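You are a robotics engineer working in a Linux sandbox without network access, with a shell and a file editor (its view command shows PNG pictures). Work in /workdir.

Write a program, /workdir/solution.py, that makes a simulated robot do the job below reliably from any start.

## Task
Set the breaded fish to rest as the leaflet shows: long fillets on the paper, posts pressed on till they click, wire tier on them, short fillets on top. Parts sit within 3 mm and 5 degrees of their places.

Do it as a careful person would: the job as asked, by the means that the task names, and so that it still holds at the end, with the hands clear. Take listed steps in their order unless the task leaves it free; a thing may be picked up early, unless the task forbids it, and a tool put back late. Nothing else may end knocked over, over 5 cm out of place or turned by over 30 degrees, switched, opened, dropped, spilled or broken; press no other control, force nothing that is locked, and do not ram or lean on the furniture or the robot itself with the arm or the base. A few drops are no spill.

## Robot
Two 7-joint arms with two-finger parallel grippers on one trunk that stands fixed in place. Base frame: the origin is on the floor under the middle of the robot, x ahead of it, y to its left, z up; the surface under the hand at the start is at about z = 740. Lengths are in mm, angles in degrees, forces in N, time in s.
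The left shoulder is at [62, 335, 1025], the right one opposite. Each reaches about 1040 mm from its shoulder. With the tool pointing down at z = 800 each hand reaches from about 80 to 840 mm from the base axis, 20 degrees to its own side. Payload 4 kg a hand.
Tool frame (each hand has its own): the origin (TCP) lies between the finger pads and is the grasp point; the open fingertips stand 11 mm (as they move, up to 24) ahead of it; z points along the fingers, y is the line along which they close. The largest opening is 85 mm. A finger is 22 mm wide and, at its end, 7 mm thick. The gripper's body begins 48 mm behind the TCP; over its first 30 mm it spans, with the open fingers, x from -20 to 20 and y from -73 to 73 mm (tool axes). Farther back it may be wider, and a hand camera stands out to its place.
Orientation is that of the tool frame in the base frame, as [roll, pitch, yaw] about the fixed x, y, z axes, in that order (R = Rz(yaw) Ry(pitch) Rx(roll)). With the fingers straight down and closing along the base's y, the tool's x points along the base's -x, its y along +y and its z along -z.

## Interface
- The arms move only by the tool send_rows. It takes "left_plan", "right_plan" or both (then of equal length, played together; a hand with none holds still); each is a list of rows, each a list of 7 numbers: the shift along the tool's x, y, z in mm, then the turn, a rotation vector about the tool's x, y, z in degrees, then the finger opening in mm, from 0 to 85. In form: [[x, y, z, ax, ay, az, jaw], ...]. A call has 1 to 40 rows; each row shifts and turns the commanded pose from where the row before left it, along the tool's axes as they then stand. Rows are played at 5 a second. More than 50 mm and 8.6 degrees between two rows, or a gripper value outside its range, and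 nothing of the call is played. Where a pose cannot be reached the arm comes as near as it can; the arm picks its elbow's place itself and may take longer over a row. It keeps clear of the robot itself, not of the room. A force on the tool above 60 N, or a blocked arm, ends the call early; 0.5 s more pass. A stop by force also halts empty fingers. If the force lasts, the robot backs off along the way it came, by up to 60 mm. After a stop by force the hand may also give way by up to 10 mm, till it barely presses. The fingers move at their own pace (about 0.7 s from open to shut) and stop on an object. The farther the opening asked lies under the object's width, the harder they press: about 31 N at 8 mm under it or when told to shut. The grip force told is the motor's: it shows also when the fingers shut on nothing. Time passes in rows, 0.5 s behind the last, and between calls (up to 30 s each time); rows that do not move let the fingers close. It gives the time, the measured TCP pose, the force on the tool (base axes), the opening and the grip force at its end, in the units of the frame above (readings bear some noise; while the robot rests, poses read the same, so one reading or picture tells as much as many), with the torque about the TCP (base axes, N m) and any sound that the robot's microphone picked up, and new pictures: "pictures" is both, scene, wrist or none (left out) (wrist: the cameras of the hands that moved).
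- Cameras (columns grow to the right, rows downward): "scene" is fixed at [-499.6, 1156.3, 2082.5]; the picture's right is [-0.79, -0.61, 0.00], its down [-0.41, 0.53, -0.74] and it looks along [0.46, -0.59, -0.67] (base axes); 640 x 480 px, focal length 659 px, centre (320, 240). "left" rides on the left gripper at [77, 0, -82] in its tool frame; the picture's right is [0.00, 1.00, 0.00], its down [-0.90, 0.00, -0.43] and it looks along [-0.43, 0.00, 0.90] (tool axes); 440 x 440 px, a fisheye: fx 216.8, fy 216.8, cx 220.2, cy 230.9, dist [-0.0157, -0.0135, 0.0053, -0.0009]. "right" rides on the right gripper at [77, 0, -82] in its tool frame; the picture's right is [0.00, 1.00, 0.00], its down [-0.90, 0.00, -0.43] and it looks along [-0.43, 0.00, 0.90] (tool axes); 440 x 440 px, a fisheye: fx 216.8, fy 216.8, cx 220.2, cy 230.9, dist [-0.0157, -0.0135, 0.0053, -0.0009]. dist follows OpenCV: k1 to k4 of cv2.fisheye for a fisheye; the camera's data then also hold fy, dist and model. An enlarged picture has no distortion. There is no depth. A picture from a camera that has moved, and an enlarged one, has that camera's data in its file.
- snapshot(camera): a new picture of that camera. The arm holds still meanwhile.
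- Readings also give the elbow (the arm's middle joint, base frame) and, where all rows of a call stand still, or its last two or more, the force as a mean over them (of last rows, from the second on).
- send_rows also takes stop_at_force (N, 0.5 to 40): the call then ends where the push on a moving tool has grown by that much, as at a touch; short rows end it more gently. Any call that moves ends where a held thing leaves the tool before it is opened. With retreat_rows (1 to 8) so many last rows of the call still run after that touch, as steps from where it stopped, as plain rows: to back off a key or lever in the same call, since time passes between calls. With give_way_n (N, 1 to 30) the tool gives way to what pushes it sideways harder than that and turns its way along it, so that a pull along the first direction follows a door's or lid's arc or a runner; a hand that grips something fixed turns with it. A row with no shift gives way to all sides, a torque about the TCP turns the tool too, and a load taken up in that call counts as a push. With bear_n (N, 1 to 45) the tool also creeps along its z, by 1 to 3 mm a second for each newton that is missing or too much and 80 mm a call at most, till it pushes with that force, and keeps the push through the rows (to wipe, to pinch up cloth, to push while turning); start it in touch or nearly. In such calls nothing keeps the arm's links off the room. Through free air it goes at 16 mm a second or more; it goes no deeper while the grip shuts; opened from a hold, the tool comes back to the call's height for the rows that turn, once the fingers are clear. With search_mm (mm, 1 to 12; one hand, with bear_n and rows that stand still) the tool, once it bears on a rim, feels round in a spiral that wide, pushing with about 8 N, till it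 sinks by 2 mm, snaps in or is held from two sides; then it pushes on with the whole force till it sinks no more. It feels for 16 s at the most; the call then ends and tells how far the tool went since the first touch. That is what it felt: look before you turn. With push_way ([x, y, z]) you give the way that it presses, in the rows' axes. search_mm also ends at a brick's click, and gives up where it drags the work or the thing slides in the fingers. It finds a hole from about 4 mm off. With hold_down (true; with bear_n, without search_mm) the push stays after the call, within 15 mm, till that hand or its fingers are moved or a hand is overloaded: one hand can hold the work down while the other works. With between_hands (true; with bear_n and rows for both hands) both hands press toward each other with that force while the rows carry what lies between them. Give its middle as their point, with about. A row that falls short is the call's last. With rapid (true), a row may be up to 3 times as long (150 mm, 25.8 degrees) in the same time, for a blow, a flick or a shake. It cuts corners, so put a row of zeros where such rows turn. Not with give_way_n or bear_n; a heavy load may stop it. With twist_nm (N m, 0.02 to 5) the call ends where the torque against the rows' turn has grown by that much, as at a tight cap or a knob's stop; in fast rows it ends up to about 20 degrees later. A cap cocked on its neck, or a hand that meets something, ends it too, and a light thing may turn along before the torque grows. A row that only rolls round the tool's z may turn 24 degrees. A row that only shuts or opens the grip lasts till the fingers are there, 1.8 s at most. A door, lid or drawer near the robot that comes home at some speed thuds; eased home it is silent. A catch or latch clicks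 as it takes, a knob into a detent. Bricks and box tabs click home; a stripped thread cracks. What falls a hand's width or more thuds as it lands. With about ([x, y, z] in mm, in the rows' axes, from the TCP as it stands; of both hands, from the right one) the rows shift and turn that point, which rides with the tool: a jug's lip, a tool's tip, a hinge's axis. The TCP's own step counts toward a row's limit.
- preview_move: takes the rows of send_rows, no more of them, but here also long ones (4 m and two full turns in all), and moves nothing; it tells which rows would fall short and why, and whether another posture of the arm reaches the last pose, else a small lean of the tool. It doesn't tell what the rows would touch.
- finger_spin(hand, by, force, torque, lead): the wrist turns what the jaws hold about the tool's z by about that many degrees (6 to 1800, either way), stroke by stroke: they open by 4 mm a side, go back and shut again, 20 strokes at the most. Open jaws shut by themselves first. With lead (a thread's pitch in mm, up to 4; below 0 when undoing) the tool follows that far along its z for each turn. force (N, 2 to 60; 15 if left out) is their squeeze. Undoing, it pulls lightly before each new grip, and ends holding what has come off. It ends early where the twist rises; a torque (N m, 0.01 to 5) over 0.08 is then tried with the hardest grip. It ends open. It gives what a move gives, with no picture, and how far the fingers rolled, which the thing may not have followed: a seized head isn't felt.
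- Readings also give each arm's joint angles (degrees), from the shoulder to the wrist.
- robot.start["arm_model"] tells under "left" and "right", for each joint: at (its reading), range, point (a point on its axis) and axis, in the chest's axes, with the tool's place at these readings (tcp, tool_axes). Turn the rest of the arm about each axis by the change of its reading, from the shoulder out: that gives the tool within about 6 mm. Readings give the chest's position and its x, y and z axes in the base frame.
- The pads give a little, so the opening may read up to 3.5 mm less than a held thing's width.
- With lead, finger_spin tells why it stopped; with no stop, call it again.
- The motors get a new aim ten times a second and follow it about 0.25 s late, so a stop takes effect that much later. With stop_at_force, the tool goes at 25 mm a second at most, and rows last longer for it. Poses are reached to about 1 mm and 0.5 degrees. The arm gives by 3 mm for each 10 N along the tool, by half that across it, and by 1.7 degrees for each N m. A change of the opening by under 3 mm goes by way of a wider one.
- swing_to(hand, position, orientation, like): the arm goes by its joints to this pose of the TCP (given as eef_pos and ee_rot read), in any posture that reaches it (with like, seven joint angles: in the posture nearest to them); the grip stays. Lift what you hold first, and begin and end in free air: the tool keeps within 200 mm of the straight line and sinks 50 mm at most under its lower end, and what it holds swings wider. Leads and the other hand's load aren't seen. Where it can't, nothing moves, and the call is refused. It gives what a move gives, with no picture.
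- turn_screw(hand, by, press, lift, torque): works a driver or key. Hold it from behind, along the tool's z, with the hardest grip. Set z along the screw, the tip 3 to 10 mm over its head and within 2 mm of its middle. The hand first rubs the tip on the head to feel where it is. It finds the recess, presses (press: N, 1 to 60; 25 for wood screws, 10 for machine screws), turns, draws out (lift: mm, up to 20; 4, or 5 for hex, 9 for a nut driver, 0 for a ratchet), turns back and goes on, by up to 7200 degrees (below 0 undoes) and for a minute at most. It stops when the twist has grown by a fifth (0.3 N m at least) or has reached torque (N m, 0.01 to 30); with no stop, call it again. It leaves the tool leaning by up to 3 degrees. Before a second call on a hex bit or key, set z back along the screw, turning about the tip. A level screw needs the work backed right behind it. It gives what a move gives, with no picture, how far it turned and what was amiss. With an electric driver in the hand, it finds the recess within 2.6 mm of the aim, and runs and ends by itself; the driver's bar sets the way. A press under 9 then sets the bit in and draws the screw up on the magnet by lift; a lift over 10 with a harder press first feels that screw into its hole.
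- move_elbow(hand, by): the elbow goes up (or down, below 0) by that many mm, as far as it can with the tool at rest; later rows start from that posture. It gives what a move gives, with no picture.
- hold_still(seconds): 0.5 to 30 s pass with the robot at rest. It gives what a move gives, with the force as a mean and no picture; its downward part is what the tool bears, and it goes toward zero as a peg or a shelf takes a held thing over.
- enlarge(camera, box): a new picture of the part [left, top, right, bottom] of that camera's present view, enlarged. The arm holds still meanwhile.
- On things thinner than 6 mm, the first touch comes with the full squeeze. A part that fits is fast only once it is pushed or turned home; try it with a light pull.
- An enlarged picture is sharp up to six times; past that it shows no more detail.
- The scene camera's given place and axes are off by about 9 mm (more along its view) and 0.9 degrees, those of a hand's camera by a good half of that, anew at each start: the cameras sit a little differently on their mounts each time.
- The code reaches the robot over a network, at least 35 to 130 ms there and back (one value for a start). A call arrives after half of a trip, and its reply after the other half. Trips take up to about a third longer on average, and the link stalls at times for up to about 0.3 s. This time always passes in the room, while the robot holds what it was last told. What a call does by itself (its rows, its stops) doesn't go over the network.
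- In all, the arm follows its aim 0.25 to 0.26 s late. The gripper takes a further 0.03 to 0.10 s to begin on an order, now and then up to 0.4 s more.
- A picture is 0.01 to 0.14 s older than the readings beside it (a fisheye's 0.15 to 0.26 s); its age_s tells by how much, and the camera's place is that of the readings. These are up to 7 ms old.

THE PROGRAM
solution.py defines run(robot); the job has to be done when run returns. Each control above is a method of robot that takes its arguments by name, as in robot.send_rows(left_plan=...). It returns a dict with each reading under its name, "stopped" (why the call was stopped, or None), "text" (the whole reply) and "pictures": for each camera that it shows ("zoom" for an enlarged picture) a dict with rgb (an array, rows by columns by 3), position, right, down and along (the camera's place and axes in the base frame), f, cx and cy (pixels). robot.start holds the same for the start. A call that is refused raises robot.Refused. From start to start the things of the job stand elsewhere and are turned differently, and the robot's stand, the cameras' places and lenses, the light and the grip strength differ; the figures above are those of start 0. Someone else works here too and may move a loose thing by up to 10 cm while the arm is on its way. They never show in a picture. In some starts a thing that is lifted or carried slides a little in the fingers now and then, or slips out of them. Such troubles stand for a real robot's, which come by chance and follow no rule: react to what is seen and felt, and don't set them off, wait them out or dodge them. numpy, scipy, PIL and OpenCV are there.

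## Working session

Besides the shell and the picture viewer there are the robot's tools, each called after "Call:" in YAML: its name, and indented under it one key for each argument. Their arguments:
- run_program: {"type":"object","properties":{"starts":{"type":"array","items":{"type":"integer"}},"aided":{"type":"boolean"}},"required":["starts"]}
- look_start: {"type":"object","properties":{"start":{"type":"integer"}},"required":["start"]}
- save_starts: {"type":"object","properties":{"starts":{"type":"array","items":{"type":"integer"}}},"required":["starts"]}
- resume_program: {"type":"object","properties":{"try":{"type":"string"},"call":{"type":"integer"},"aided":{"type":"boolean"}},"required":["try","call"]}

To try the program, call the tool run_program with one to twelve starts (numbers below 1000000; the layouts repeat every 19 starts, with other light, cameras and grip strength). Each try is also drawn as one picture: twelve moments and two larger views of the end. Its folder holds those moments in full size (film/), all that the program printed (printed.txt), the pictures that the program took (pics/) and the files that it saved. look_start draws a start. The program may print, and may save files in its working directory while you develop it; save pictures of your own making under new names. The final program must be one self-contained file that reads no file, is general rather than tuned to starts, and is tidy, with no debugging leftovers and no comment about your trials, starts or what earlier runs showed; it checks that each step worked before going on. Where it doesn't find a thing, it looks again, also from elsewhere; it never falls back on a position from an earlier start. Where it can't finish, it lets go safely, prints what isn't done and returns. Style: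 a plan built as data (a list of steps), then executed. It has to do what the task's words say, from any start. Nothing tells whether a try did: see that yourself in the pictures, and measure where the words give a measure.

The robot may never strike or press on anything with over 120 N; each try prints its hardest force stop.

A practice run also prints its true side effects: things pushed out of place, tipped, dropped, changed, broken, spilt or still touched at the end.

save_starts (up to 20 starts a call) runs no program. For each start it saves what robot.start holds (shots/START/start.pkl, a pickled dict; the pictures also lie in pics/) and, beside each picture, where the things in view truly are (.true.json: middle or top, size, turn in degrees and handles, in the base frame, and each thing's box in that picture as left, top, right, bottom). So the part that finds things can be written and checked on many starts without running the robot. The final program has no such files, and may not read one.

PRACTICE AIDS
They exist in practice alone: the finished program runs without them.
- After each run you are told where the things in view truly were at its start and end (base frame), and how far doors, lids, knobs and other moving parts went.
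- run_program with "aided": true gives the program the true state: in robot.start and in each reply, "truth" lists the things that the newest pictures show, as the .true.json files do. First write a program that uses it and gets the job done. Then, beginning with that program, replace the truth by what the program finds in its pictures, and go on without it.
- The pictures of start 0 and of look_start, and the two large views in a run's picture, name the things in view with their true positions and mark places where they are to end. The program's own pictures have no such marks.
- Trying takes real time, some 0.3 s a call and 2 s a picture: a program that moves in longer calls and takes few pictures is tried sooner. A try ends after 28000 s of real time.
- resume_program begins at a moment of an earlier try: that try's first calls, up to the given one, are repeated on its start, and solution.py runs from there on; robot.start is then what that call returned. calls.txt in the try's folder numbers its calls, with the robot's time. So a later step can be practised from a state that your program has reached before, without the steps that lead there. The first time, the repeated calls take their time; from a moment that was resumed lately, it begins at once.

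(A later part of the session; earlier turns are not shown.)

```bash
cd /workdir/dev; cat a_core.py b_arm.py
```

```text
"""Set breaded fish to rest on a two-tier stand, as the leaflet shows.

Lengths are in mm, angles in degrees, forces in N. A pose is a 4x4 matrix in the
base frame. Every thing has its own frame with the origin in the middle of its foot.
"""
import itertools
from contextlib import suppress
from dataclasses import dataclass, replace
from functools import cache, cached_property

import cv2
import numpy as np
from scipy.fft import fft2, ifft2, next_fast_len
from scipy.ndimage import gaussian_filter1d
from scipy.optimize import least_squares
from scipy.spatial import cKDTree
from scipy.spatial.transform import Rotation


class Trouble(Exception):
    """An attempt did not work; the step may be tried again."""


# ---------------------------------------------------------------- geometry

UP = np.array([0.0, 0.0, 1.0])


def shift(x=0.0, y=0.0, z=0.0):
    pose = np.eye(4)
    pose[:3, 3] = x, y, z
    return pose


def turn(x=0.0, y=0.0, z=0.0):
    pose = np.eye(4)
    pose[:3, :3] = Rotation.from_rotvec([x, y, z], degrees=True).as_matrix()
    return pose


def flat(x, y, z, yaw):
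    return shift(x, y, z) @ turn(z=yaw)


def pointing(yaw=0.0, lean=0.0):
    """Fingers down; a positive lean tips the wrist over the way that raises the camera."""
    return turn(z=yaw) @ turn(y=180.0 + lean)


def inverse(pose):
    return np.linalg.inv(pose)


def apply(pose, points):
    return np.asarray(points, float) @ pose[:3, :3].T + pose[:3, 3]


def raised(pose, height):
    return shift(z=height) @ pose


def unit(vector):
    return vector / (np.linalg.norm(vector, axis=-1, keepdims=True) + 1e-12)


def wrap(angle):
    return (angle + 180.0) % 360.0 - 180.0


def rotvec(pose):
    return Rotation.from_matrix(pose[:3, :3]).as_rotvec(degrees=True)


def yaw_of(pose):
    """The turn about the vertical, read from the y axis."""
    return np.degrees(np.arctan2(-pose[0, 1], pose[1, 1]))


def tilt_of(pose):
    return np.degrees(np.arccos(np.clip(pose[2, 2], -1.0, 1.0)))


def apart(a, b):
    """The level distance between two poses."""
    return float(np.linalg.norm(a[:2, 3] - b[:2, 3]))


def mismatch(a, b):
    """The distance and the angle between two poses."""
    return np.linalg.norm(a[:3, 3] - b[:3, 3]), np.linalg.norm(rotvec(inverse(a) @ b))


def towards(pose, a, b, share):
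    """The pose shifted and turned by a share of what leads from pose a to pose b."""
    moved = turn(*(share * rotvec(b @ inverse(a)))) @ pose
    moved[:3, 3] = pose[:3, 3] + share * (b - a)[:3, 3]
    return moved


def lattice(xs, ys, z=0.0):
    x, y = np.meshgrid(xs, ys)
    return np.stack([x, y, np.full(x.shape, float(z))], -1)


def fingertip(jaw):
    """How far the fingertips stand ahead of the TCP at this opening."""
    return 11.0 + 0.94 * (np.sqrt(57.15 ** 2 - (jaw / 2.0 - 4.9) ** 2) - 43.0)


def hand_boxes(jaw):
    """The hand as boxes (low corner, high corner) in the tool frame, folded at y = 0."""
    tip, pad = fingertip(jaw), jaw / 2.0
    return np.array([
        [[-11, pad, tip - 43], [11, pad + 7, tip]],
        [[-9, pad, tip - 43], [9, pad + 14, tip - 6]],
        [[-19, pad - 3, -60], [19, min(pad + 42, 73), tip - 43]],
        [[-20, -9, -110], [20, 73, -48]],
        [[-55, -9, -320], [45, 47, -62]],
        [[40, -9, -180], [90, 47, -138]],
        [[62, -9, -120], [106, 17, -74]]], float)


def skin(box, pitch):
    """Points all over the faces of a box."""
    sides = [np.linspace(a, b, int((b - a) / pitch) + 2) for a, b in box.T]
    points = np.stack(np.meshgrid(*sides), -1).reshape(-1, 3)
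    return points[((points == box[0]) | (points == box[1])).any(1)]


@cache
def hand_cloud(jaw):
    """Points all over the hand, with the room between its fingers and a margin round its body."""
    boxes, margins, pitches = hand_boxes(jaw), (0, 0, 2, 6, 6, 8, 8), (3, 3, 5, 7, 12, 12, 8)
    boxes[0, 0, 1] = 0.0
    half = np.concatenate([skin(box + [[-margin], [margin]], pitch)
                           for box, margin, pitch in zip(boxes, margins, pitches)])
    return np.concatenate([half, half * [1, -1, 1]])


# ---------------------------------------------------------------- the arms

OPEN = 85.0
PARKS = {"left": (310.0, 590.0, 940.0), "right": (385.0, -470.0, 940.0)}  # clear of the pan, the upper arm not upright


class Arm:
    """One arm with its hand and camera."""

    def __init__(self, robot, side, readings):
        self.robot, self.side, self.readings = robot, side, readings
        self.outward = 1.0 if side == "left" else -1.0
        self.park = shift(*PARKS[side]) @ pointing(180.0)
        self.aim = self.pose
        self.jaw = min(self.width, OPEN)
        model = robot.start["arm_model"][side]
        joints = np.array(model["point"]) @ readings["chest axes"] + readings["chest position"]
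        self.chain = list(zip(joints, np.array(model["axis"]) @ readings["chest axes"], model["at"]))
        self.shoulder = joints[1]
        self.upper = np.linalg.norm(joints[3] - joints[1])
        self.fore = np.linalg.norm(joints[5] - joints[3])
        self.hand = np.linalg.norm(np.subtract(model["tcp"], model["point"][5]))
        self.roll_sign = np.sign(np.dot(model["axis"][6], self.pose[:3, 2]))
        hinge = np.array(model["axis"][5]) * np.sign(model["at"][5])
        self.roll_zero = model["at"][6] - self._roll(hinge, self.pose)
        picture = robot.start["pictures"][side]
        axes = np.stack([picture["right"], picture["down"], picture["along"]], 1)
        camera = shift(*picture["position"]) @ turn(*Rotation.from_matrix(axes).as_rotvec(degrees=True))
        self.eye = inverse(self.pose) @ camera  # the camera's pose in the tool frame

    @property
    def pose(self):
        pose = shift(*self.readings[self.side + "_eef_pos"])
        angles = self.readings[self.side + "_ee_rot"]
        pose[:3, :3] = Rotation.from_euler("xyz", angles, degrees=True).as_matrix()
        return pose

    @property
    def width(self):
        return float(self.readings[self.side + "_grip_width"])

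    @property
    def weight(self):
        return -self.readings[self.side + "_ft_force"][2]

    @property
    def joints(self):
        return self.readings[self.side + "_joint angles"]

    def _roll(self, hinge, pose):
        return self.roll_sign * np.degrees(np.arctan2(hinge @ pose[:3, 0], hinge @ pose[:3, 1]))

    def links(self, pose):
        """With the elbow up: where the shoulder, the elbow, the wrist and the TCP are."""
        wrist = pose[:3, 3] - self.hand * pose[:3, 2]
        ahead, length = unit(wrist - self.shoulder), np.linalg.norm(wrist - self.shoulder)
        cos = np.clip((self.upper ** 2 + length ** 2 - self.fore ** 2) / (2 * self.upper * length), -1, 1)
        elbow = self.shoulder + self.upper * (ahead * cos + unit(UP - ahead * ahead[2]) * np.sqrt(1 - cos ** 2))
        return np.array([self.shoulder, elbow, wrist, pose[:3, 3]])

    def swings(self, poses):
        """How far the elbow will be from its upper place before each row, as the joints move no more than they must."""
        angles, swings = np.array(self.joints), []
        for last, pose in zip([self.aim] + poses, poses):
            frame, points, axes = np.eye(4), [], []
            for (point, axis, zero), angle in zip(self.chain, angles):
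                points.append(apply(frame, point))
                axes.append(frame[:3, :3] @ axis)
                frame = frame @ shift(*point) @ turn(*((angle - zero) * axis)) @ shift(*-point)
            rates = np.hstack([np.radians(np.cross(axes, last[:3, 3] - points)), axes])
            angles += np.append((pose - last)[:3, 3], rotvec(pose @ inverse(last))) @ np.linalg.pinv(rates, 1e-3)
            swings.append(np.linalg.norm(points[3] - self.links(last)[1]))
        return np.array(swings)

    def gap(self, pose, other, other_pose):
        """How near the middle lines of the two arms come."""
        lines = [np.linspace(links[:-1], links[1:], 8).reshape(-1, 3)
                 for links in (self.links(pose), other.links(other_pose))]
        return np.linalg.norm(lines[0][:, None] - lines[1], axis=2).min()

    def posture(self, pose):
        """With the elbow up: the room left in the joints (0 at the edge of use), and joint 7."""
        shoulder, elbow, wrist, _ = self.links(pose)
        span, forearm = wrist - shoulder, unit(wrist - elbow)
        length, across = np.linalg.norm(span), unit(np.cross(UP, span))
        hinge = unit(np.cross(forearm, pose[:3, 2]))
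        bend = np.degrees(np.arccos(np.clip(forearm @ pose[:3, 2], -1, 1)))
        roll = wrap(self.roll_zero + self._roll(hinge, pose))
        room = min((self.upper + self.fore - 14 - length) / 2, (length - 265) / 2,
                   (np.hypot(*span[:2]) - 150) / 2, 112 - bend, bend - 10,
                   60 * (hinge @ across + 0.3), 162 - abs(roll))
        return room, roll

    def room(self, *poses):
        return min(self.posture(pose)[0] for pose in poses)

    def sweep(self, start, goal, roll):
        """The turn about the vertical from start, with joint 7 at roll, that keeps joint 7 in range."""
        short = wrap(yaw_of(goal) - yaw_of(start))
        by_joint = -self.roll_sign * (self.posture(goal)[1] - roll)
        return short + 360.0 * round((by_joint - short) / 360.0)

    @staticmethod
    def between(start, goal, sweep, share, load=None):
        """A pose on the way. A load (its pose in the tool frame) goes straight and keeps its tilt."""
        if load is None:
            ends = [rotvec(p @ inverse(pointing(yaw_of(p)))) for p in (start, goal)]
            pose = turn(*(ends[0] + share * (ends[1] - ends[0]))) @ pointing(yaw_of(start) + share * sweep)
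            point = np.zeros(3)
        else:
            rest = rotvec(inverse(start) @ turn(z=-sweep) @ goal)
            pose = turn(z=share * sweep) @ start @ turn(*(share * rest))
            point = load[:3, 3]
        pose[:3, 3] = (1 - share) * apply(start, point) + share * apply(goal, point) - pose[:3, :3] @ point
        return pose

    def way(self, start, goal, load):
        """Poses along the way from start to goal, to check it by."""
        sweep = self.sweep(start, goal, self.posture(start)[1])
        count = 3 + int(max(abs(sweep) / 15.0, apart(start, goal) / 40.0))
        return [self.between(start, goal, sweep, share, load) for share in np.linspace(0, 1, count)]

    def leg(self, start, goal, sweep, pace, load=None):
        """The poses of the rows from start to goal, easing in and out."""
        reach = 0.0 if load is None else np.linalg.norm(load[:2, 3]) * np.radians(abs(sweep))
        angle = abs(sweep) + np.linalg.norm(rotvec(inverse(start) @ turn(z=-sweep) @ goal))
        lean = np.degrees(np.arccos(np.clip(-min(start[2, 2], goal[2, 2], key=abs), -1, 1)))
        need = max((mismatch(start, goal)[0] + reach) / pace, angle * (1 + lean / 90) / min(7.5, pace / 4))
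        count = int(np.ceil(need)) + (2 if need > 1 else 0) or 1
        steps = np.minimum(np.minimum(np.arange(1, count + 1), np.arange(count, 0, -1)), 2)
        return [self.between(start, goal, sweep, s, load) for s in np.cumsum(steps) / steps.sum()]

    def call(self, control, **arguments):
        reply = getattr(self.robot, control)(**arguments)
        self.readings.update({key: value for key, value in reply.items() if key != "pictures"})
        return reply

    def play(self, poses, **options):
        """Send the poses as rows. Returns the last reply."""
        for first in range(0, len(poses), 40):
            rows = []
            for pose in poses[first:first + 40]:
                step = inverse(self.aim) @ pose
                rows.append([*map(float, step[:3, 3]), *map(float, rotvec(step)), float(self.jaw)])
                self.aim = pose
            reply = self.call("send_rows", **{self.side + "_plan": rows}, **options)
            if reply["stopped"] or "bear_n" in options:
                self.aim = self.pose
                break
        return reply

    def glide(self, poses):
        """Play the poses, pausing to raise the elbow wherever it begins to swing wide."""
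        while poses:
            swings = self.swings(poses)
            count = int(np.argmax(swings > max(70.0, swings[0] + 15.0))) or len(poses)
            reason, poses = self.play(poses[:count])["stopped"], poses[count:]
            if reason:
                raise Trouble(f"the {self.side} arm was stopped: {reason}")
            if poses:
                self.call("move_elbow", hand=self.side, by=300.0)

    def move(self, *goals, pace=45.0, load=None):
        """Go through free air by way of these poses and come to rest."""
        roll = self.joints[6]
        poses, start = [], self.aim
        for goal in goals:
            poses += self.leg(start, goal, self.sweep(start, goal, roll), pace, load)
            start, roll = goal, self.posture(goal)[1]
        for _ in range(3):
            self.glide(poses + [start] * 2)
            distance, angle = mismatch(self.pose, start)
            if distance < 4.0 and angle < 2.0:
                self.aim = towards(self.aim, self.aim, self.pose, 0.5)
                return
            self.aim = self.pose
            poses = self.leg(self.aim, start, wrap(yaw_of(start) - yaw_of(self.aim)), 20.0, load)
        raise Trouble(f"the {self.side} arm fell short of its goal")

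    def straighten(self):
        """In free air, bring the elbow up and the shoulder to the middle of its range."""
        pose = self.pose
        if abs(self.joints[2]) > 30.0:
            self.call("move_elbow", hand=self.side, by=300.0)
        if abs(self.joints[2]) > 60.0:
            _, elbow, wrist, _ = self.links(pose) - self.shoulder
            like = [-np.degrees(np.arctan2(wrist[1], wrist[0])), np.degrees(np.arccos(unit(elbow)[2])), 0.0,
                    self.joints[3], 0.0, 70.0, self.posture(pose)[1]]
            with suppress(self.robot.Refused):
                self.call("swing_to", hand=self.side, like=[float(angle) for angle in like],
                          position=self.readings[self.side + "_eef_pos"],
                          orientation=self.readings[self.side + "_ee_rot"])
        if mismatch(self.pose, pose)[0] > 0.0:
            self.aim = self.pose

    def ease(self, goal, heights):
        """Come down through heights over a pose, each time taking out the error that the arm rests with."""
        for height in heights:
            step = towards(self.aim, self.pose, goal, 0.5)
            step[:3, 3] = self.aim[:3, 3] + (raised(goal, height) - self.pose)[:3, 3] * [0.65, 0.65, 1.0]
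            count = int(mismatch(self.aim, step)[0] / 8.0) + 1
            poses = [towards(self.aim, self.aim, step, (i + 1) / count) for i in range(count)]
            if self.play(poses + [step] * 2)["stopped"]:
                raise Trouble(f"the {self.side} hand was stopped on its way down")

    def lower(self, depth, force):
        """Go slowly straight down, or up where the depth is negative, till the push has grown by the force."""
        count = int(abs(depth) / 4.0) + 1
        return self.play([raised(self.aim, -depth * (i + 1) / count) for i in range(count)], stop_at_force=force)

    def bear(self, force, shifts, **options):
        """Press straight down while the tool goes through these shifts."""
        down = [float(v) for v in -self.aim[2, :3]]
        poses = [shift(*step) @ self.aim for step in shifts]
        return self.play(poses, bear_n=force, push_way=down, **options)

    def grip(self, jaw):
        self.jaw = float(np.clip(jaw, 0.0, OPEN))
        self.play([self.aim])

    def snapshot(self):
        return View(self.call("snapshot", camera=self.side)["pictures"][self.side], self)

    def looking(self, point, yaw, lean, distance):
        """The pose at which the camera looks straight at a point; yaw counts from the shoulder's bearing."""
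        pose = pointing(np.degrees(np.arctan2(*(point - self.shoulder)[1::-1])) + yaw, lean)
        camera = pose @ self.eye
        return shift(*(point - distance * camera[:3, 2] - camera[:3, 3])) @ pose
```

```bash
cd /workdir/dev; cat c_view.py d_fit.py
```

```text
# ---------------------------------------------------------------- pictures

class View:
    """A fisheye picture of a hand's camera, with where the hand stood."""

    def __init__(self, picture, arm):
        self.arm, self.tool, self.boxes = arm, arm.pose, hand_boxes(min(arm.width, OPEN))[:4]
        self.focal = np.array([picture["f"], picture["fy"]], float)
        self.centre = np.array([picture["cx"], picture["cy"]], float)
        self.dist = picture["dist"]
        self.rgb = np.asarray(picture["rgb"])
        self.size = self.rgb.shape[1::-1]
        self.image = np.log(self.rgb.astype(np.float32) + 12.0)

    @property
    def camera(self):
        return self.tool @ self.arm.eye

    def project(self, points):
        local = apply(inverse(self.camera), points)
        radius = np.hypot(local[..., 0], local[..., 1]) + 1e-9
        angle = np.arctan2(radius, local[..., 2])
        scale = angle * np.polyval([*self.dist[::-1], 1.0], angle ** 2) / radius
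        return self.centre + self.focal * local[..., :2] * scale[..., None]

    def sees(self, points, margin=2.0, screens=()):
        """Which points lie in the picture and are hidden neither by the hand nor by the screening things."""
        pixels, eye = self.project(points), self.camera[:3, 3]
        seen = ((pixels > 2) & (pixels < np.array(self.size) - 3)).all(-1)
        seen &= unit(points - eye) @ self.camera[:3, 2] > 0.53
        solids = [(self.tool, self.boxes), (self.tool @ np.diag([1, -1, 1, 1]), self.boxes)]
        solids += [(thing.pose, thing.kind.boxes) for thing in screens]
        for pose, boxes in solids:
            origin = apply(inverse(pose), eye)
            rays = apply(inverse(pose), points) - origin + 1e-9
            for low, high in boxes:
                a, b = (low - margin - origin) / rays, (high + margin - origin) / rays
                enter, leave = np.minimum(a, b).max(-1), np.maximum(a, b).min(-1)
                seen &= ~((enter < leave) & (enter > 0) & (enter < 1))
        return seen

    def colours(self, pixels):
        """The logarithms of red, green and blue at an array of pixels with two leading axes."""
        u, v = pixels[..., 0].astype(np.float32), pixels[..., 1].astype(np.float32)
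        return cv2.remap(self.image, u, v, cv2.INTER_LINEAR, borderMode=cv2.BORDER_REPLICATE)

    def overhead(self, xs, ys, height):
        """The colours on a level grid, and weights that tell how well each cell is seen."""
        def spread(values):
            return cv2.resize(values.astype(np.float32), None, fx=4, fy=4)[4:len(ys) + 4, 4:len(xs) + 4]

        coarse = lattice(*(v[0] + (v[1] - v[0]) * (np.arange(-4, len(v) + 8, 4) + 1.5) for v in (xs, ys)), height)
        rays = self.camera[:3, 3] - coarse
        weight = self.sees(coarse, 6.0) * unit(rays)[..., 2] ** 8 * 250.0 / np.linalg.norm(rays, axis=-1)
        return self.colours(spread(self.project(coarse))), spread(weight)


# ---------------------------------------------------------------- fitting shapes to pictures

LEVEL = (0, 1, 5)
ANY_WAY = (0, 1, 2, 3, 4, 5)


@dataclass(eq=False)
class Part:
    """A convex piece of a thing."""
    points: np.ndarray
    tones: list             # weights of red, green and blue that give more on the part than beside it
    contrast: float = 0.02  # the fall in tone per mm that makes a fair edge
    hazy: float = 0.0       # the share of its outline that may show no edge

    def silhouette(self, eye, count):
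        """Points spread evenly along the outline that is seen from the eye."""
        rays = self.points - eye
        ahead = unit(rays.mean(0))
        plane = rays @ np.linalg.svd(ahead[None])[2][1:].T / np.maximum(rays @ ahead, 1.0)[:, None]
        ring = cv2.convexHull(plane.astype(np.float32), returnPoints=False)[:, 0]
        ring = np.append(ring, ring[0])
        run = np.append(0.0, np.cumsum(np.linalg.norm(np.diff(plane[ring], axis=0), axis=1)))
        at = (np.arange(count) + 0.5) * run[-1] / count
        return np.stack([np.interp(at, run, column) for column in self.points[ring].T], 1)


def outward(ring):
    """The outward normals of a closed line in a plane."""
    normals = unit(np.roll(ring, -1, 0) - np.roll(ring, 1, 0))[:, ::-1] * [1, -1]
    return normals * np.sign(np.sum(normals * (ring - ring.mean(0))))


def nudged(pose, change, free=ANY_WAY):
    """The pose shifted along, and turned about, those of its own six axes that are free."""
    full = np.zeros(6)
    full[list(free)] = change
    return pose @ shift(*full[:3]) @ turn(*full[3:])


class Outline:
    """The edges that one view shows near the outline that a part has at a pose."""

    COUNT = 72

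    def __init__(self, view, part, pose, reach, screens):
        eye = apply(inverse(pose), view.camera[:3, 3])
        points = part.silhouette(eye, self.COUNT)
        seen = view.sees(apply(pose, points), screens=screens)
        pixels = view.project(apply(pose, points))
        normals, tangents = outward(pixels), np.roll(pixels, -1, 0) - np.roll(pixels, 1, 0)
        self.scale = view.focal[0] / np.linalg.norm(part.points.mean(0) - eye)
        self.pitch = max(0.5 / self.scale, 0.3)
        self.middle = int(reach / self.pitch) + 2
        self.steps = np.arange(-self.middle, self.middle + 1) * self.pitch
        across = self.scale * self.steps[:, None] * normals[:, None]
        colours = np.mean([view.colours((pixels + k * tangents)[:, None] + across) for k in (-0.17, 0, 0.17)], 0)
        slopes = gaussian_filter1d(colours[seen], 2.0, axis=1, order=1, mode="nearest") / self.pitch
        fall = (-slopes @ np.transpose(part.tones)).max(-1)
        self.view, self.points, self.pixels, self.normals = view, points[seen], pixels[seen], normals[seen]
        self.fall, self.score = fall, fall / (np.abs(fall) + part.contrast)
        self.light = np.exp(gaussian_filter1d(colours[seen].mean(-1), 2.0, axis=1, mode="nearest"))

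    def offsets(self, pose):
        """How far outward, in mm, the outline's points lie at another pose."""
        return np.sum((self.view.project(apply(pose, self.points)) - self.pixels) * self.normals, 1) / self.scale

    def support(self, offsets):
        """The strength of the edges at rows of such offsets."""
        columns = np.clip(np.rint(offsets / self.pitch).astype(int) + self.middle, 0, 2 * self.middle)
        return self.score[np.arange(len(self.score)), columns]

    def edges(self):
        """The offset of the strongest edge at each point, and a weight from 0 to 1 for it."""
        rough = (self.fall * (1 - 0.5 * (self.steps / self.steps[-1]) ** 2)).argmax(1)
        linear = self.fall * self.light
        best = (linear * (np.abs(np.arange(len(self.steps)) - rough[:, None]) < 4))[:, 1:-1].argmax(1) + 1
        rows = np.arange(len(best))
        before, peak, after = (linear[rows, best + k] for k in (-1, 0, 1))
        bend = np.maximum(2 * peak - before - after, 1e-6)
        offsets = self.steps[best] + self.pitch * np.clip((after - before) / (2 * bend), -1, 1)
        return offsets, np.maximum(self.score[rows, best], 0.0)


def fit(parts, pose, views, free=LEVEL, reach=8.0, screens=()):
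    """Move the pose till the parts' outlines lie on edges. Returns it and a quality up to 1."""
    size = max(np.linalg.norm(part.points, axis=1).max() for part in parts)
    units = np.array([1.0 if axis < 3 else min(57.3 / size, 1.5) for axis in free])
    tries = np.random.default_rng(0).uniform(-1, 1, (1500, len(free)))
    for span in (reach, reach / 2, 0.0, 0.0, 0.0):
        outlines = [Outline(view, part, pose, 1.5 * span + 2.5, screens) for view in views for part in parts]
        count = sum(len(outline.points) for outline in outlines)
        if count < 25:
            return pose, 0.0
        slopes = [np.stack([o.offsets(nudged(pose, step, free)) for step in np.diag(units)]) for o in outlines]
        if span:
            votes = sum(o.support(span * tries @ slope).sum(1) for o, slope in zip(outlines, slopes))
            change = span * tries[votes.argmax()]
        else:
            offsets, weights = (np.concatenate(column) for column in zip(*(o.edges() for o in outlines)))
            slope, change = np.concatenate(slopes, 1), np.zeros(len(free))
            for _ in range(5):
                weighed = slope * weights / (1 + (change @ slope - offsets) ** 2)
                change = np.linalg.solve(weighed @ slope.T + 0.3 * np.eye(len(free)), weighed @ offsets)
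        pose = nudged(pose, change * units, free)
    support = np.concatenate([o.support(change @ slope) for o, slope in zip(outlines, slopes)])
    skipped = int(parts[0].hazy * count)
    return pose, float(np.sort(support)[skipped:skipped + count // 3].mean())


def scan(parts, views, heights, yaws, low, high, most, inset=0.0):
    """The likeliest places (x, y, yaw) of parts between two corners, by their outlines from above."""
    rings = [part.silhouette(1e4 * UP, 160)[:, :2] for part in parts]
    cell = 2.0 if np.abs(rings).max() < 100 else 4.0
    xs, ys = (a + cell * np.arange(next_fast_len(int((b - a) / cell))) for a, b in zip(low, high))
    fields, total = np.zeros((len(parts), len(ys), len(xs)), np.complex64), 0.04 * len(heights)
    for view, height in itertools.product(views, heights):
        image, weight = view.overhead(xs, ys, height)
        total = total + weight
        for field, part in zip(fields, parts):
            down, along = np.gradient(cv2.GaussianBlur(image @ np.float32(part.tones[0]), (0, 0), 0.8), cell)
            field -= weight * (along + 1j * down) / (np.hypot(along, down) + 0.4 * part.contrast)
    spectra = fft2(fields / total)
    best, best_yaw = np.full(fields.shape[1:], -1.0), np.zeros(fields.shape[1:])
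    for yaw in yaws:
        kernels = np.zeros_like(fields)
        for kernel, ring in zip(kernels, rings):
            ring = ring @ turn(z=yaw)[:2, :2].T
            normals = outward(ring)
            bends = gaussian_filter1d(np.linalg.norm(normals - np.roll(normals, 1, 0), axis=1), 4, mode="wrap")
            weights = bends / bends.sum() + 0.7 / len(ring) if inset else np.ones(len(ring))
            cells = np.rint((ring - inset * normals) / cell).astype(int)
            np.add.at(kernel, (cells[:, 1], cells[:, 0]), normals @ [1, 1j] * weights / weights.sum())
        score = ifft2((spectra * fft2(kernels).conj()).mean(0)).real
        best_yaw[score > best] = yaw
        best = np.maximum(best, score)
    places = []
    for _ in range(most):
        row, column = np.unravel_index(best.argmax(), best.shape)
        places.append((xs[column], ys[row], best_yaw[row, column]))
        cv2.circle(best, (int(column), int(row)), 9, -1.0, -1)
    return places


def dark_spots(views, low, high, known):
    """The middles (x, y) of small things that look black from every side, but for known black places."""
    cell = 2.0
    xs, ys = (np.arange(a, b, cell) for a, b in zip(low, high))
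    images, weights = zip(*(view.overhead(xs, ys, TABLE + 16.0) for view in views))
    useful = np.array(weights) > np.maximum(0.4 * np.max(weights, 0), 0.01)
    red = np.where(useful, np.array(images)[..., 0], 0.0).max(0)
    usual = np.percentile(red[red > 0], 70)
    red = cv2.GaussianBlur(np.where(red > 0, red, usual).astype(np.float32), (0, 0), 1.0)
    small, large = (cv2.getStructuringElement(cv2.MORPH_ELLIPSE, (size, size)) for size in (4, 17))
    surround = cv2.morphologyEx(red, cv2.MORPH_CLOSE, large)
    darkness = (surround - red) * (surround > usual - 0.9) * ~known(lattice(xs, ys))
    spots = cv2.morphologyEx((darkness > 0.55).astype(np.uint8), cv2.MORPH_OPEN, small)
    count, labels, _, middles = cv2.connectedComponentsWithStats(spots)
    order = sorted(range(1, count), key=lambda label: -darkness[labels == label].sum())
    return [np.array(low) + cell * middles[label] for label in order]


def calibrate(arm, views, pan):
    """Find how the arm's camera sits on its mount, from views of the paper. False if they disagree."""
    def placed(values):
        arm.eye = nudged(eye, values[:6])
        return Thing(PAN, nudged(pan.pose, values[6:9], LEVEL))

    def errors(values):
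        pose = placed(values).pose
        misses = [weight * (outline.offsets(pose) - offset + values[9] / outline.scale)
                  for outline, (offset, weight) in zip(outlines, edges)]
        return np.concatenate(misses + [values[:3] / 30, values[3:6] / 4, values[9:] * reach ** 2 / 3])

    eye, values = arm.eye, np.zeros(10)
    for reach in (18.0, 12.0, 8.0, 5.0, 3.0, 2.5):
        seen = placed(values)
        outlines = [Outline(view, PAN.parts[0], seen.pose, reach, [seen]) for view in views]
        edges = [outline.edges() for outline in outlines]
        values = least_squares(errors, values, loss="soft_l1" if reach > 5 else "cauchy", f_scale=reach / 8).x
    misfits = [np.median(np.abs(offset) + 3 * (weight < 0.5)) for offset, weight in edges if len(offset) > 20]
    agreed = len(misfits) > 2 and np.percentile(misfits, 75) < 0.9
    pan.pose = placed(values * agreed).pose
    return agreed
```

```bash
cd /workdir/dev; cat e_shapes.py; cat g_plan.py
```

```text
# ---------------------------------------------------------------- the things of the job

TABLE = 740.0
PAPER, LINER, BOARD, SEAT, TIER_SEAT, WIRES = 6.4, 12.0, 8.0, 7.0, 62.5, 6.0  # heights of what things rest on
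SLOTS = (-90.0, -30.0, 30.0, 90.0)  # along the pan, for either kind of fillet
STUDS = tuple(itertools.product((-140.0, 140.0), (83.0, -83.0)))

BRIGHT, DARK = [(0.33, 0.33, 0.33)], [(-0.33, -0.33, -0.33)]
WARM, COLD, RED = [(1.0, 0.0, -1.0)], [(-1.0, 0.0, 1.0)], [(0.6, -0.6, 0.0)]
GOLDEN = [(0.6, 1.0, -0.6), (0.6, 1.4, -2.0), (0.4, 0.6, 0.0)]


@dataclass(eq=False)
class Kind:
    name: str
    parts: list         # what the cameras see of it
    boxes: np.ndarray   # what is solid of it: low and high corners
    sure: float         # the quality of a fit from which it counts as seen
    width: float = 0.0  # what the fingers read when they hold it

    @cached_property
    def cloud(self):
        """Points all over the solid boxes."""
        return np.concatenate([skin(box, 3.0 if np.abs(self.boxes).max() < 100 else 8.0) for box in self.boxes])


@dataclass(eq=False)
class Thing:
    kind: Kind
    pose: np.ndarray
    place: int = None  # the number of the place that it is given to
    laid: int = 0      # how often it has been set down there

    @property
    def fallen(self):
        return self.kind is POST and tilt_of(self.pose) > 20.0

    @property
    def propped(self):
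        """Whether it is a fillet that rests on a rim or on another fillet."""
        return self.kind in FILLETS and tilt_of(self.pose) > 0.1

    @property
    def cloud(self):
        return apply(self.pose, self.kind.cloud)

    def covers(self, points, half_x, half_y):
        """Which points lie over a rectangle round the thing's middle."""
        return (np.abs(apply(inverse(self.pose), points)[..., :2]) < [half_x, half_y]).all(-1)

    def overlaps(self, other):
        """Whether the two take up much the same room."""
        middles = [apply(thing.pose, thing.kind.boxes.mean(1)) for thing in (self, other)]
        return np.linalg.norm((middles[0][:, None] - middles[1]) * [1.0, 1.0, 1.4], axis=2).min() < 19.0


def block(half_x, half_y, *heights):
    return np.array(list(itertools.product((-half_x, half_x), (-half_y, half_y), heights)), float)


def lathe(*rings):
    """A round body from its rings along z: (radius, height)."""
    angles = np.linspace(0, 2 * np.pi, 24, endpoint=False)
    return np.array([(r * np.cos(a), r * np.sin(a), z) for r, z in rings for a in angles])


def walls(half_x, half_y, thickness, height):
    x, y = half_x - thickness, half_y - thickness
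    return np.array([[[-half_x, y, 0], [half_x, half_y, height]], [[-half_x, -half_y, 0], [half_x, -y, height]],
                     [[x, -half_y, 0], [half_x, half_y, height]], [[-half_x, -half_y, 0], [-x, half_y, height]]])


def fillet_kind(name, sections):
    """A fillet from its rounded cross-sections, from head to tail: (y, left, right, bottom, top)."""
    angles = np.linspace(0, 2 * np.pi, 16, endpoint=False)
    across, up = (np.sign(v) * np.abs(v) ** (2 / 3) / 2 + 0.5 for v in (np.cos(angles), np.sin(angles)))
    points = [np.stack([left + (right - left) * across, np.full(16, y), low + (top - low) * up], 1)
              for y, left, right, low, top in sections]
    boxes = [[[(a[1] + b[1]) / 2, a[0], 0], [(a[2] + b[2]) / 2, b[0], max(a[4], b[4])]]
             for a, b in zip(sections, sections[1:])]
    return Kind(name, [Part(np.concatenate(points), GOLDEN)], np.array(boxes, float), 0.44, 38.5)


LONG = fillet_kind("long fillet", [
    (-68.6, -2.7, 2.4, 4.8, 11.6), (-58.1, -16, 15.6, 1, 15.5), (-42.1, -21.4, 20.9, 0, 17.5),
    (-20.1, -19.7, 19.6, 0, 20.4), (7.9, -17.5, 18.2, 0, 19.9), (39.9, -16.4, 17.2, 0, 15),
    (61.9, -9.6, 11.8, 1, 13.1), (67.9, -7.7, 6.6, 1.9, 10.7)])
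SHORT = fillet_kind("short fillet", [
    (-43.9, -0.5, 9.5, 7.8, 10.9), (-38.9, -9.9, 15.2, 0.9, 16.1), (-26, -19.4, 18.3, 0.9, 18.1),
    (-13.6, -19.7, 19.7, 3.2, 17.1), (5.7, -17.1, 17.2, 0.9, 16), (29.6, -13.5, 15.5, 0.2, 15.7),
    (35.9, -10.1, 14.6, 0.7, 12.3), (43.2, 2.5, 12.3, 2.9, 8.9)])
FILLETS = (LONG, SHORT)
PAN = Kind("pan", [Part(block(125.8, 93.9, PAPER), BRIGHT, 0.04, 0.25)], walls(162.5, 106, 5, 19.5), 0.5)
TRAY = Kind("tray", [Part(block(161.5, 173.5, 29.0), COLD, 0.02, 0.25), Part(block(146.5, 159, LINER), WARM)],
            walls(158, 170.5, 5, 32), 0.33)
POST = Kind("post", [Part(lathe((9.5, 0.7), (9.5, 55.5)), DARK, 0.1, 0.35)],
            np.array([[[-8, -8, 0], [8, 8, 55]], [[-3, -3, 55], [3, 3, 72]]], float), 0.45, 19.0)
PIN = Part(lathe((3.5, 55), (3.5, 66), (1.0, 72)), BRIGHT + COLD, 0.1)
FOOT = Part(lathe((9.5, 0.7), (9.5, 8)), DARK, 0.1, 0.5)
HANDLE = np.concatenate([block(6.4, 26.5, 32.3, 40.5), block(3.3, 29.6, 32.3, 40.5), block(3.3, 26.5, 29.2, 43.6)])
TIER = Kind("tier", [Part(apply(shift(x), HANDLE), RED, 0.03, 0.25) for x in (-140, 140)],
            np.array([[[-150, -93, 0], [150, 93, WIRES]], [[-147, -40, 0], [-133, 40, 43]],
                      [[133, -40, 0], [147, 40, 43]]], float), 0.45, 13.5)
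LEAFLET = Kind("leaflet", [Part(np.array([[x, y, 2.04 * y] for x in (-210, 210) for y in (0, 130)]), COLD, 0.02, 0.3)],
               np.array([[[-212, 13 * k, 26.5 * k], [212, 193 - 6 * k, 26.5 * (k + 1)]] for k in range(10)]), 0.3)


# ---------------------------------------------------------------- choosing how to grip

@dataclass
class Move:
    """One way to take a thing to a spot on the pan."""
    arm: Arm
    grip: np.ndarray  # the tool's pose in the thing's frame
    jaw: float        # the opening with which the fingers come down
    spot: np.ndarray  # where it goes, in the frame of the pan
    cost: float
    final: bool = True


LET_GO = {LONG: 46.0, SHORT: 46.0, POST: 40.0, TIER: 34.0}
TURNS = [turn(z=yaw) for yaw in range(0, 360, 15)]


@cache
def fillet_grips(kind):
    """The grips across a fillet: cost, the tool's pose and the opening, the best first."""
    options = []
    for yaw, lean, along, jaw in itertools.product((90, -90), (0, 14, -14, 26, -26), (0, 1, -1, 2, -2), (58, 52, 47)):
        tool, tip = pointing(yaw, lean), fingertip(kind.width)
        height = 2.3 - apply(tool, block(11, 0, tip))[:, 2].min()
        middle = along * kind.boxes[-1, 1, 1] / 6.0 - 2.0
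        grip = shift(0.0, middle - (tip - 7.0) * tool[1, 2], height) @ tool
        options.append((abs(lean) / 6 + 1.2 * along ** 2 + (58 - jaw) / 5, grip, float(jaw)))
    return sorted(options, key=lambda option: option[0])


class Planner:
    """Works out how one thing can be moved among the others as they stand."""

    def __init__(self, scene, arms, thing):
        self.scene, self.arms, self.thing = scene, arms, thing
        self.pan, self.ceiling = scene.one(PAN).pose, scene.ceiling
        self.tight, self.wide = scene.relief(thing, 0.8), scene.relief(thing, 4.0)

    def hover(self, pose, grip):
        """The tool's pose when the thing has been lifted over everything."""
        return raised(pose @ grip, max(self.ceiling - pose[2, 3], 55.0))

    def usable(self, arm, pose, grip, jaw, relief=None):
        """Whether the hand can come straight down to this grip on the thing at this pose."""
        tool = pose @ grip
        return (all(apart(tool, other.park) > 280.0 for other in self.arms if other is not arm)
                and all(sum(mismatch(tool, snag)) > 6.0 for snag in self.scene.snags)
                and (relief or self.tight).admits(tool, jaw) and arm.room(tool, self.hover(pose, grip)) > 0.0)

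    def crowding(self, pose):
        return self.wide.hits(apply(raised(pose, 1.0), self.thing.kind.cloud))

    def best(self, place):
        """The next move of the thing toward a place, or None."""
        goal = self.scene.spot(self.thing.kind, place)
        return {POST: self.post_move, TIER: self.tier_move}.get(self.thing.kind, self.fillet_route)(goal)

    def fillet_move(self, pose, spot):
        target, let_go = self.pan @ spot, LET_GO[self.thing.kind]
        if self.crowding(target):
            return None
        for cost, grip, jaw in fillet_grips(self.thing.kind):
            if self.tight.admits(pose @ grip, jaw) and self.tight.admits(target @ grip, let_go):
                arms = [arm for arm in self.arms
                        if self.usable(arm, pose, grip, jaw) and self.usable(arm, target, grip, let_go)]
                if arms:
                    return Move(arms[0], grip, jaw, spot, cost + (not self.wide.admits(pose @ grip, jaw)))
        return None

    def fillet_route(self, goal):
        """Straight to the goal, or else to a free place from which the fillet can be passed on."""
        move = self.fillet_move(self.thing.pose, goal)
        for number, yaw in itertools.product((3, 2, 1, 0), (0.0, 180.0)):
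            stop = self.scene.spot(self.thing.kind, number) @ turn(z=yaw)
            if not move and self.fillet_move(self.pan @ stop, goal):
                move = self.fillet_move(self.thing.pose, stop)
                move = move and replace(move, cost=move.cost + 20.0, final=False)
        return move

    def aside(self):
        """A move to a free place in the tray, or None."""
        tray = inverse(self.pan) @ self.scene.one(TRAY).pose
        for x, y, yaw in itertools.product((-80, -15, 50, 100), (80, 0, -80), (0, 180)):
            spot = tray @ flat(x, y, LINER, yaw)
            move = self.fillet_move(self.thing.pose, spot)
            if move and self.wide.admits(self.pan @ spot @ move.grip, 60.0):
                return replace(move, final=False)
        return None

    def drag(self):
        """How to slide a hemmed-in fillet to where the fingers fit round it, or None."""
        pose, grips = self.thing.pose, [grip for _, grip, _ in fillet_grips(self.thing.kind)[:2]]
        tray, now = self.scene.one(TRAY).pose, self.crowding(pose)
        foremost = min(tray[0, 3] - TABLE_EDGE + 30.0, pose[0, 3] - 2.5)
        for distance in (25.0, 45.0, 70.0, 100.0, 140.0, 190.0, 240.0):
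            options = []
            for rotation in TURNS:
                step = distance * (tray @ rotation)[:3, 1]
                end = shift(*step) @ pose
                if end[0, 3] > foremost and any(self.wide.admits(end @ grip, 60.0) for grip in grips):
                    way = [self.crowding(shift(*(share * step)) @ pose) for share in np.arange(1, 9) / 8]
                    if max(way) <= 1.2 * now:
                        options.append((sum(way), end))
            options.sort(key=lambda option: option[0])
            for lean, (_, end), arm, yaw in itertools.product((0, 20, -20), options, self.arms, (90, -90, 0, 180)):
                grip = shift(0.0, -4.0, 20.0) @ pointing(yaw, lean) @ shift(z=-fingertip(0.0))
                if self.usable(arm, pose, grip, 0.0) and self.usable(arm, end, grip, 0.0):
                    return Move(arm, grip, 0.0, inverse(self.pan) @ end, 40.0 + distance, False)
        return None

    def post_move(self, stud):
        """A post may be turned about its own axis; a fallen one is gripped askew and so stood up."""
        pose = self.thing.pose
        floor = self.scene.support(*pose[:2, 3]) + 0.8
        if self.thing.fallen:
            skyward = np.degrees(np.arctan2(pose[2, 1], pose[2, 0]))
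            turns, leans = (turn(z=skyward), turn(z=skyward + 180.0)), (35.0, 45.0, -25.0, 55.0, -35.0, 65.0)
            ways = itertools.product((30.0, 22.0, 40.0), (13.0, 18.0, 22.0), (36.0, 28.0), [self.tight])
        else:
            turns, leans = TURNS, (0.0, 12.0, 22.0, -12.0, 32.0)
            ways = (37.0, 11.0, 48.0, self.wide), (37.0, 11.0, 34.0, self.tight), (45.0, 11.0, 30.0, self.tight)
        for lean, (height, back, jaw, relief), arm in itertools.product(leans, ways, self.arms):
            tool = pointing(0.0, lean)
            hold = shift(*(height * UP - back * tool[:3, 2])) @ tool
            grips = [rotation @ hold for rotation in turns]
            grips = [grip for grip in grips if self.usable(arm, pose, grip, jaw, relief)
                     and apply(pose @ grip, block(11, 0, fingertip(POST.width)))[:, 2].min() > floor]
            ends = [stud @ rotation @ hold for rotation in TURNS * bool(grips)
                    if self.usable(arm, self.pan @ stud @ rotation, hold, LET_GO[POST], self.wide)]
            if ends:
                first = np.array([arm.posture(pose @ grip) for grip in grips])[:, None]
                last = np.array([arm.posture(self.pan @ end) for end in ends])[None]
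                effort = (np.abs(first[..., 1] - arm.joints[6]) + np.abs(last[..., 1] - first[..., 1])) / 20.0
                effort -= np.minimum(first[..., 0], 15.0) + np.minimum(last[..., 0], 15.0)
                grip, end = np.unravel_index(effort.argmin(), effort.shape)
                cost = abs(lean) / 6 + apart(pose, self.pan @ stud) / 100 - tilt_of(pose)
                return Move(arm, grips[grip], jaw, ends[end] @ inverse(grips[grip]), cost)
        return None

    def tier_move(self, seat):
        """The tier is held by either handle and may go on either way round."""
        pose, options = self.thing.pose, []
        for arm, x, yaw, lean, way in itertools.product(self.arms, (-140, 140), (90, -90), (0, 15, -15, 28, -28), (0, 180)):
            tool, spot = pointing(yaw, lean), seat @ turn(z=way)
            grip = shift(*(np.array([x, 0.0, 36.0]) - 11.0 * tool[:3, 2])) @ tool
            if all(self.usable(arm, at, grip, 40.0, self.wide) for at in (pose, self.pan @ spot)):
                start, end = (raised(self.hover(at, grip), 25.0) for at in (pose, self.pan @ spot))
                swing = abs(arm.sweep(start, end, arm.posture(start)[1]))
                room = arm.room(*arm.way(start, end, inverse(grip)))
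                far_side = max(-arm.outward * (end[1, 3] - self.pan[1, 3]), 0.0)
                options.append(Move(arm, grip, 40.0, spot, swing / 20 + abs(lean) / 3 - min(room, 10.0) + far_side / 10))
        return min(options, key=lambda move: move.cost, default=None)
```

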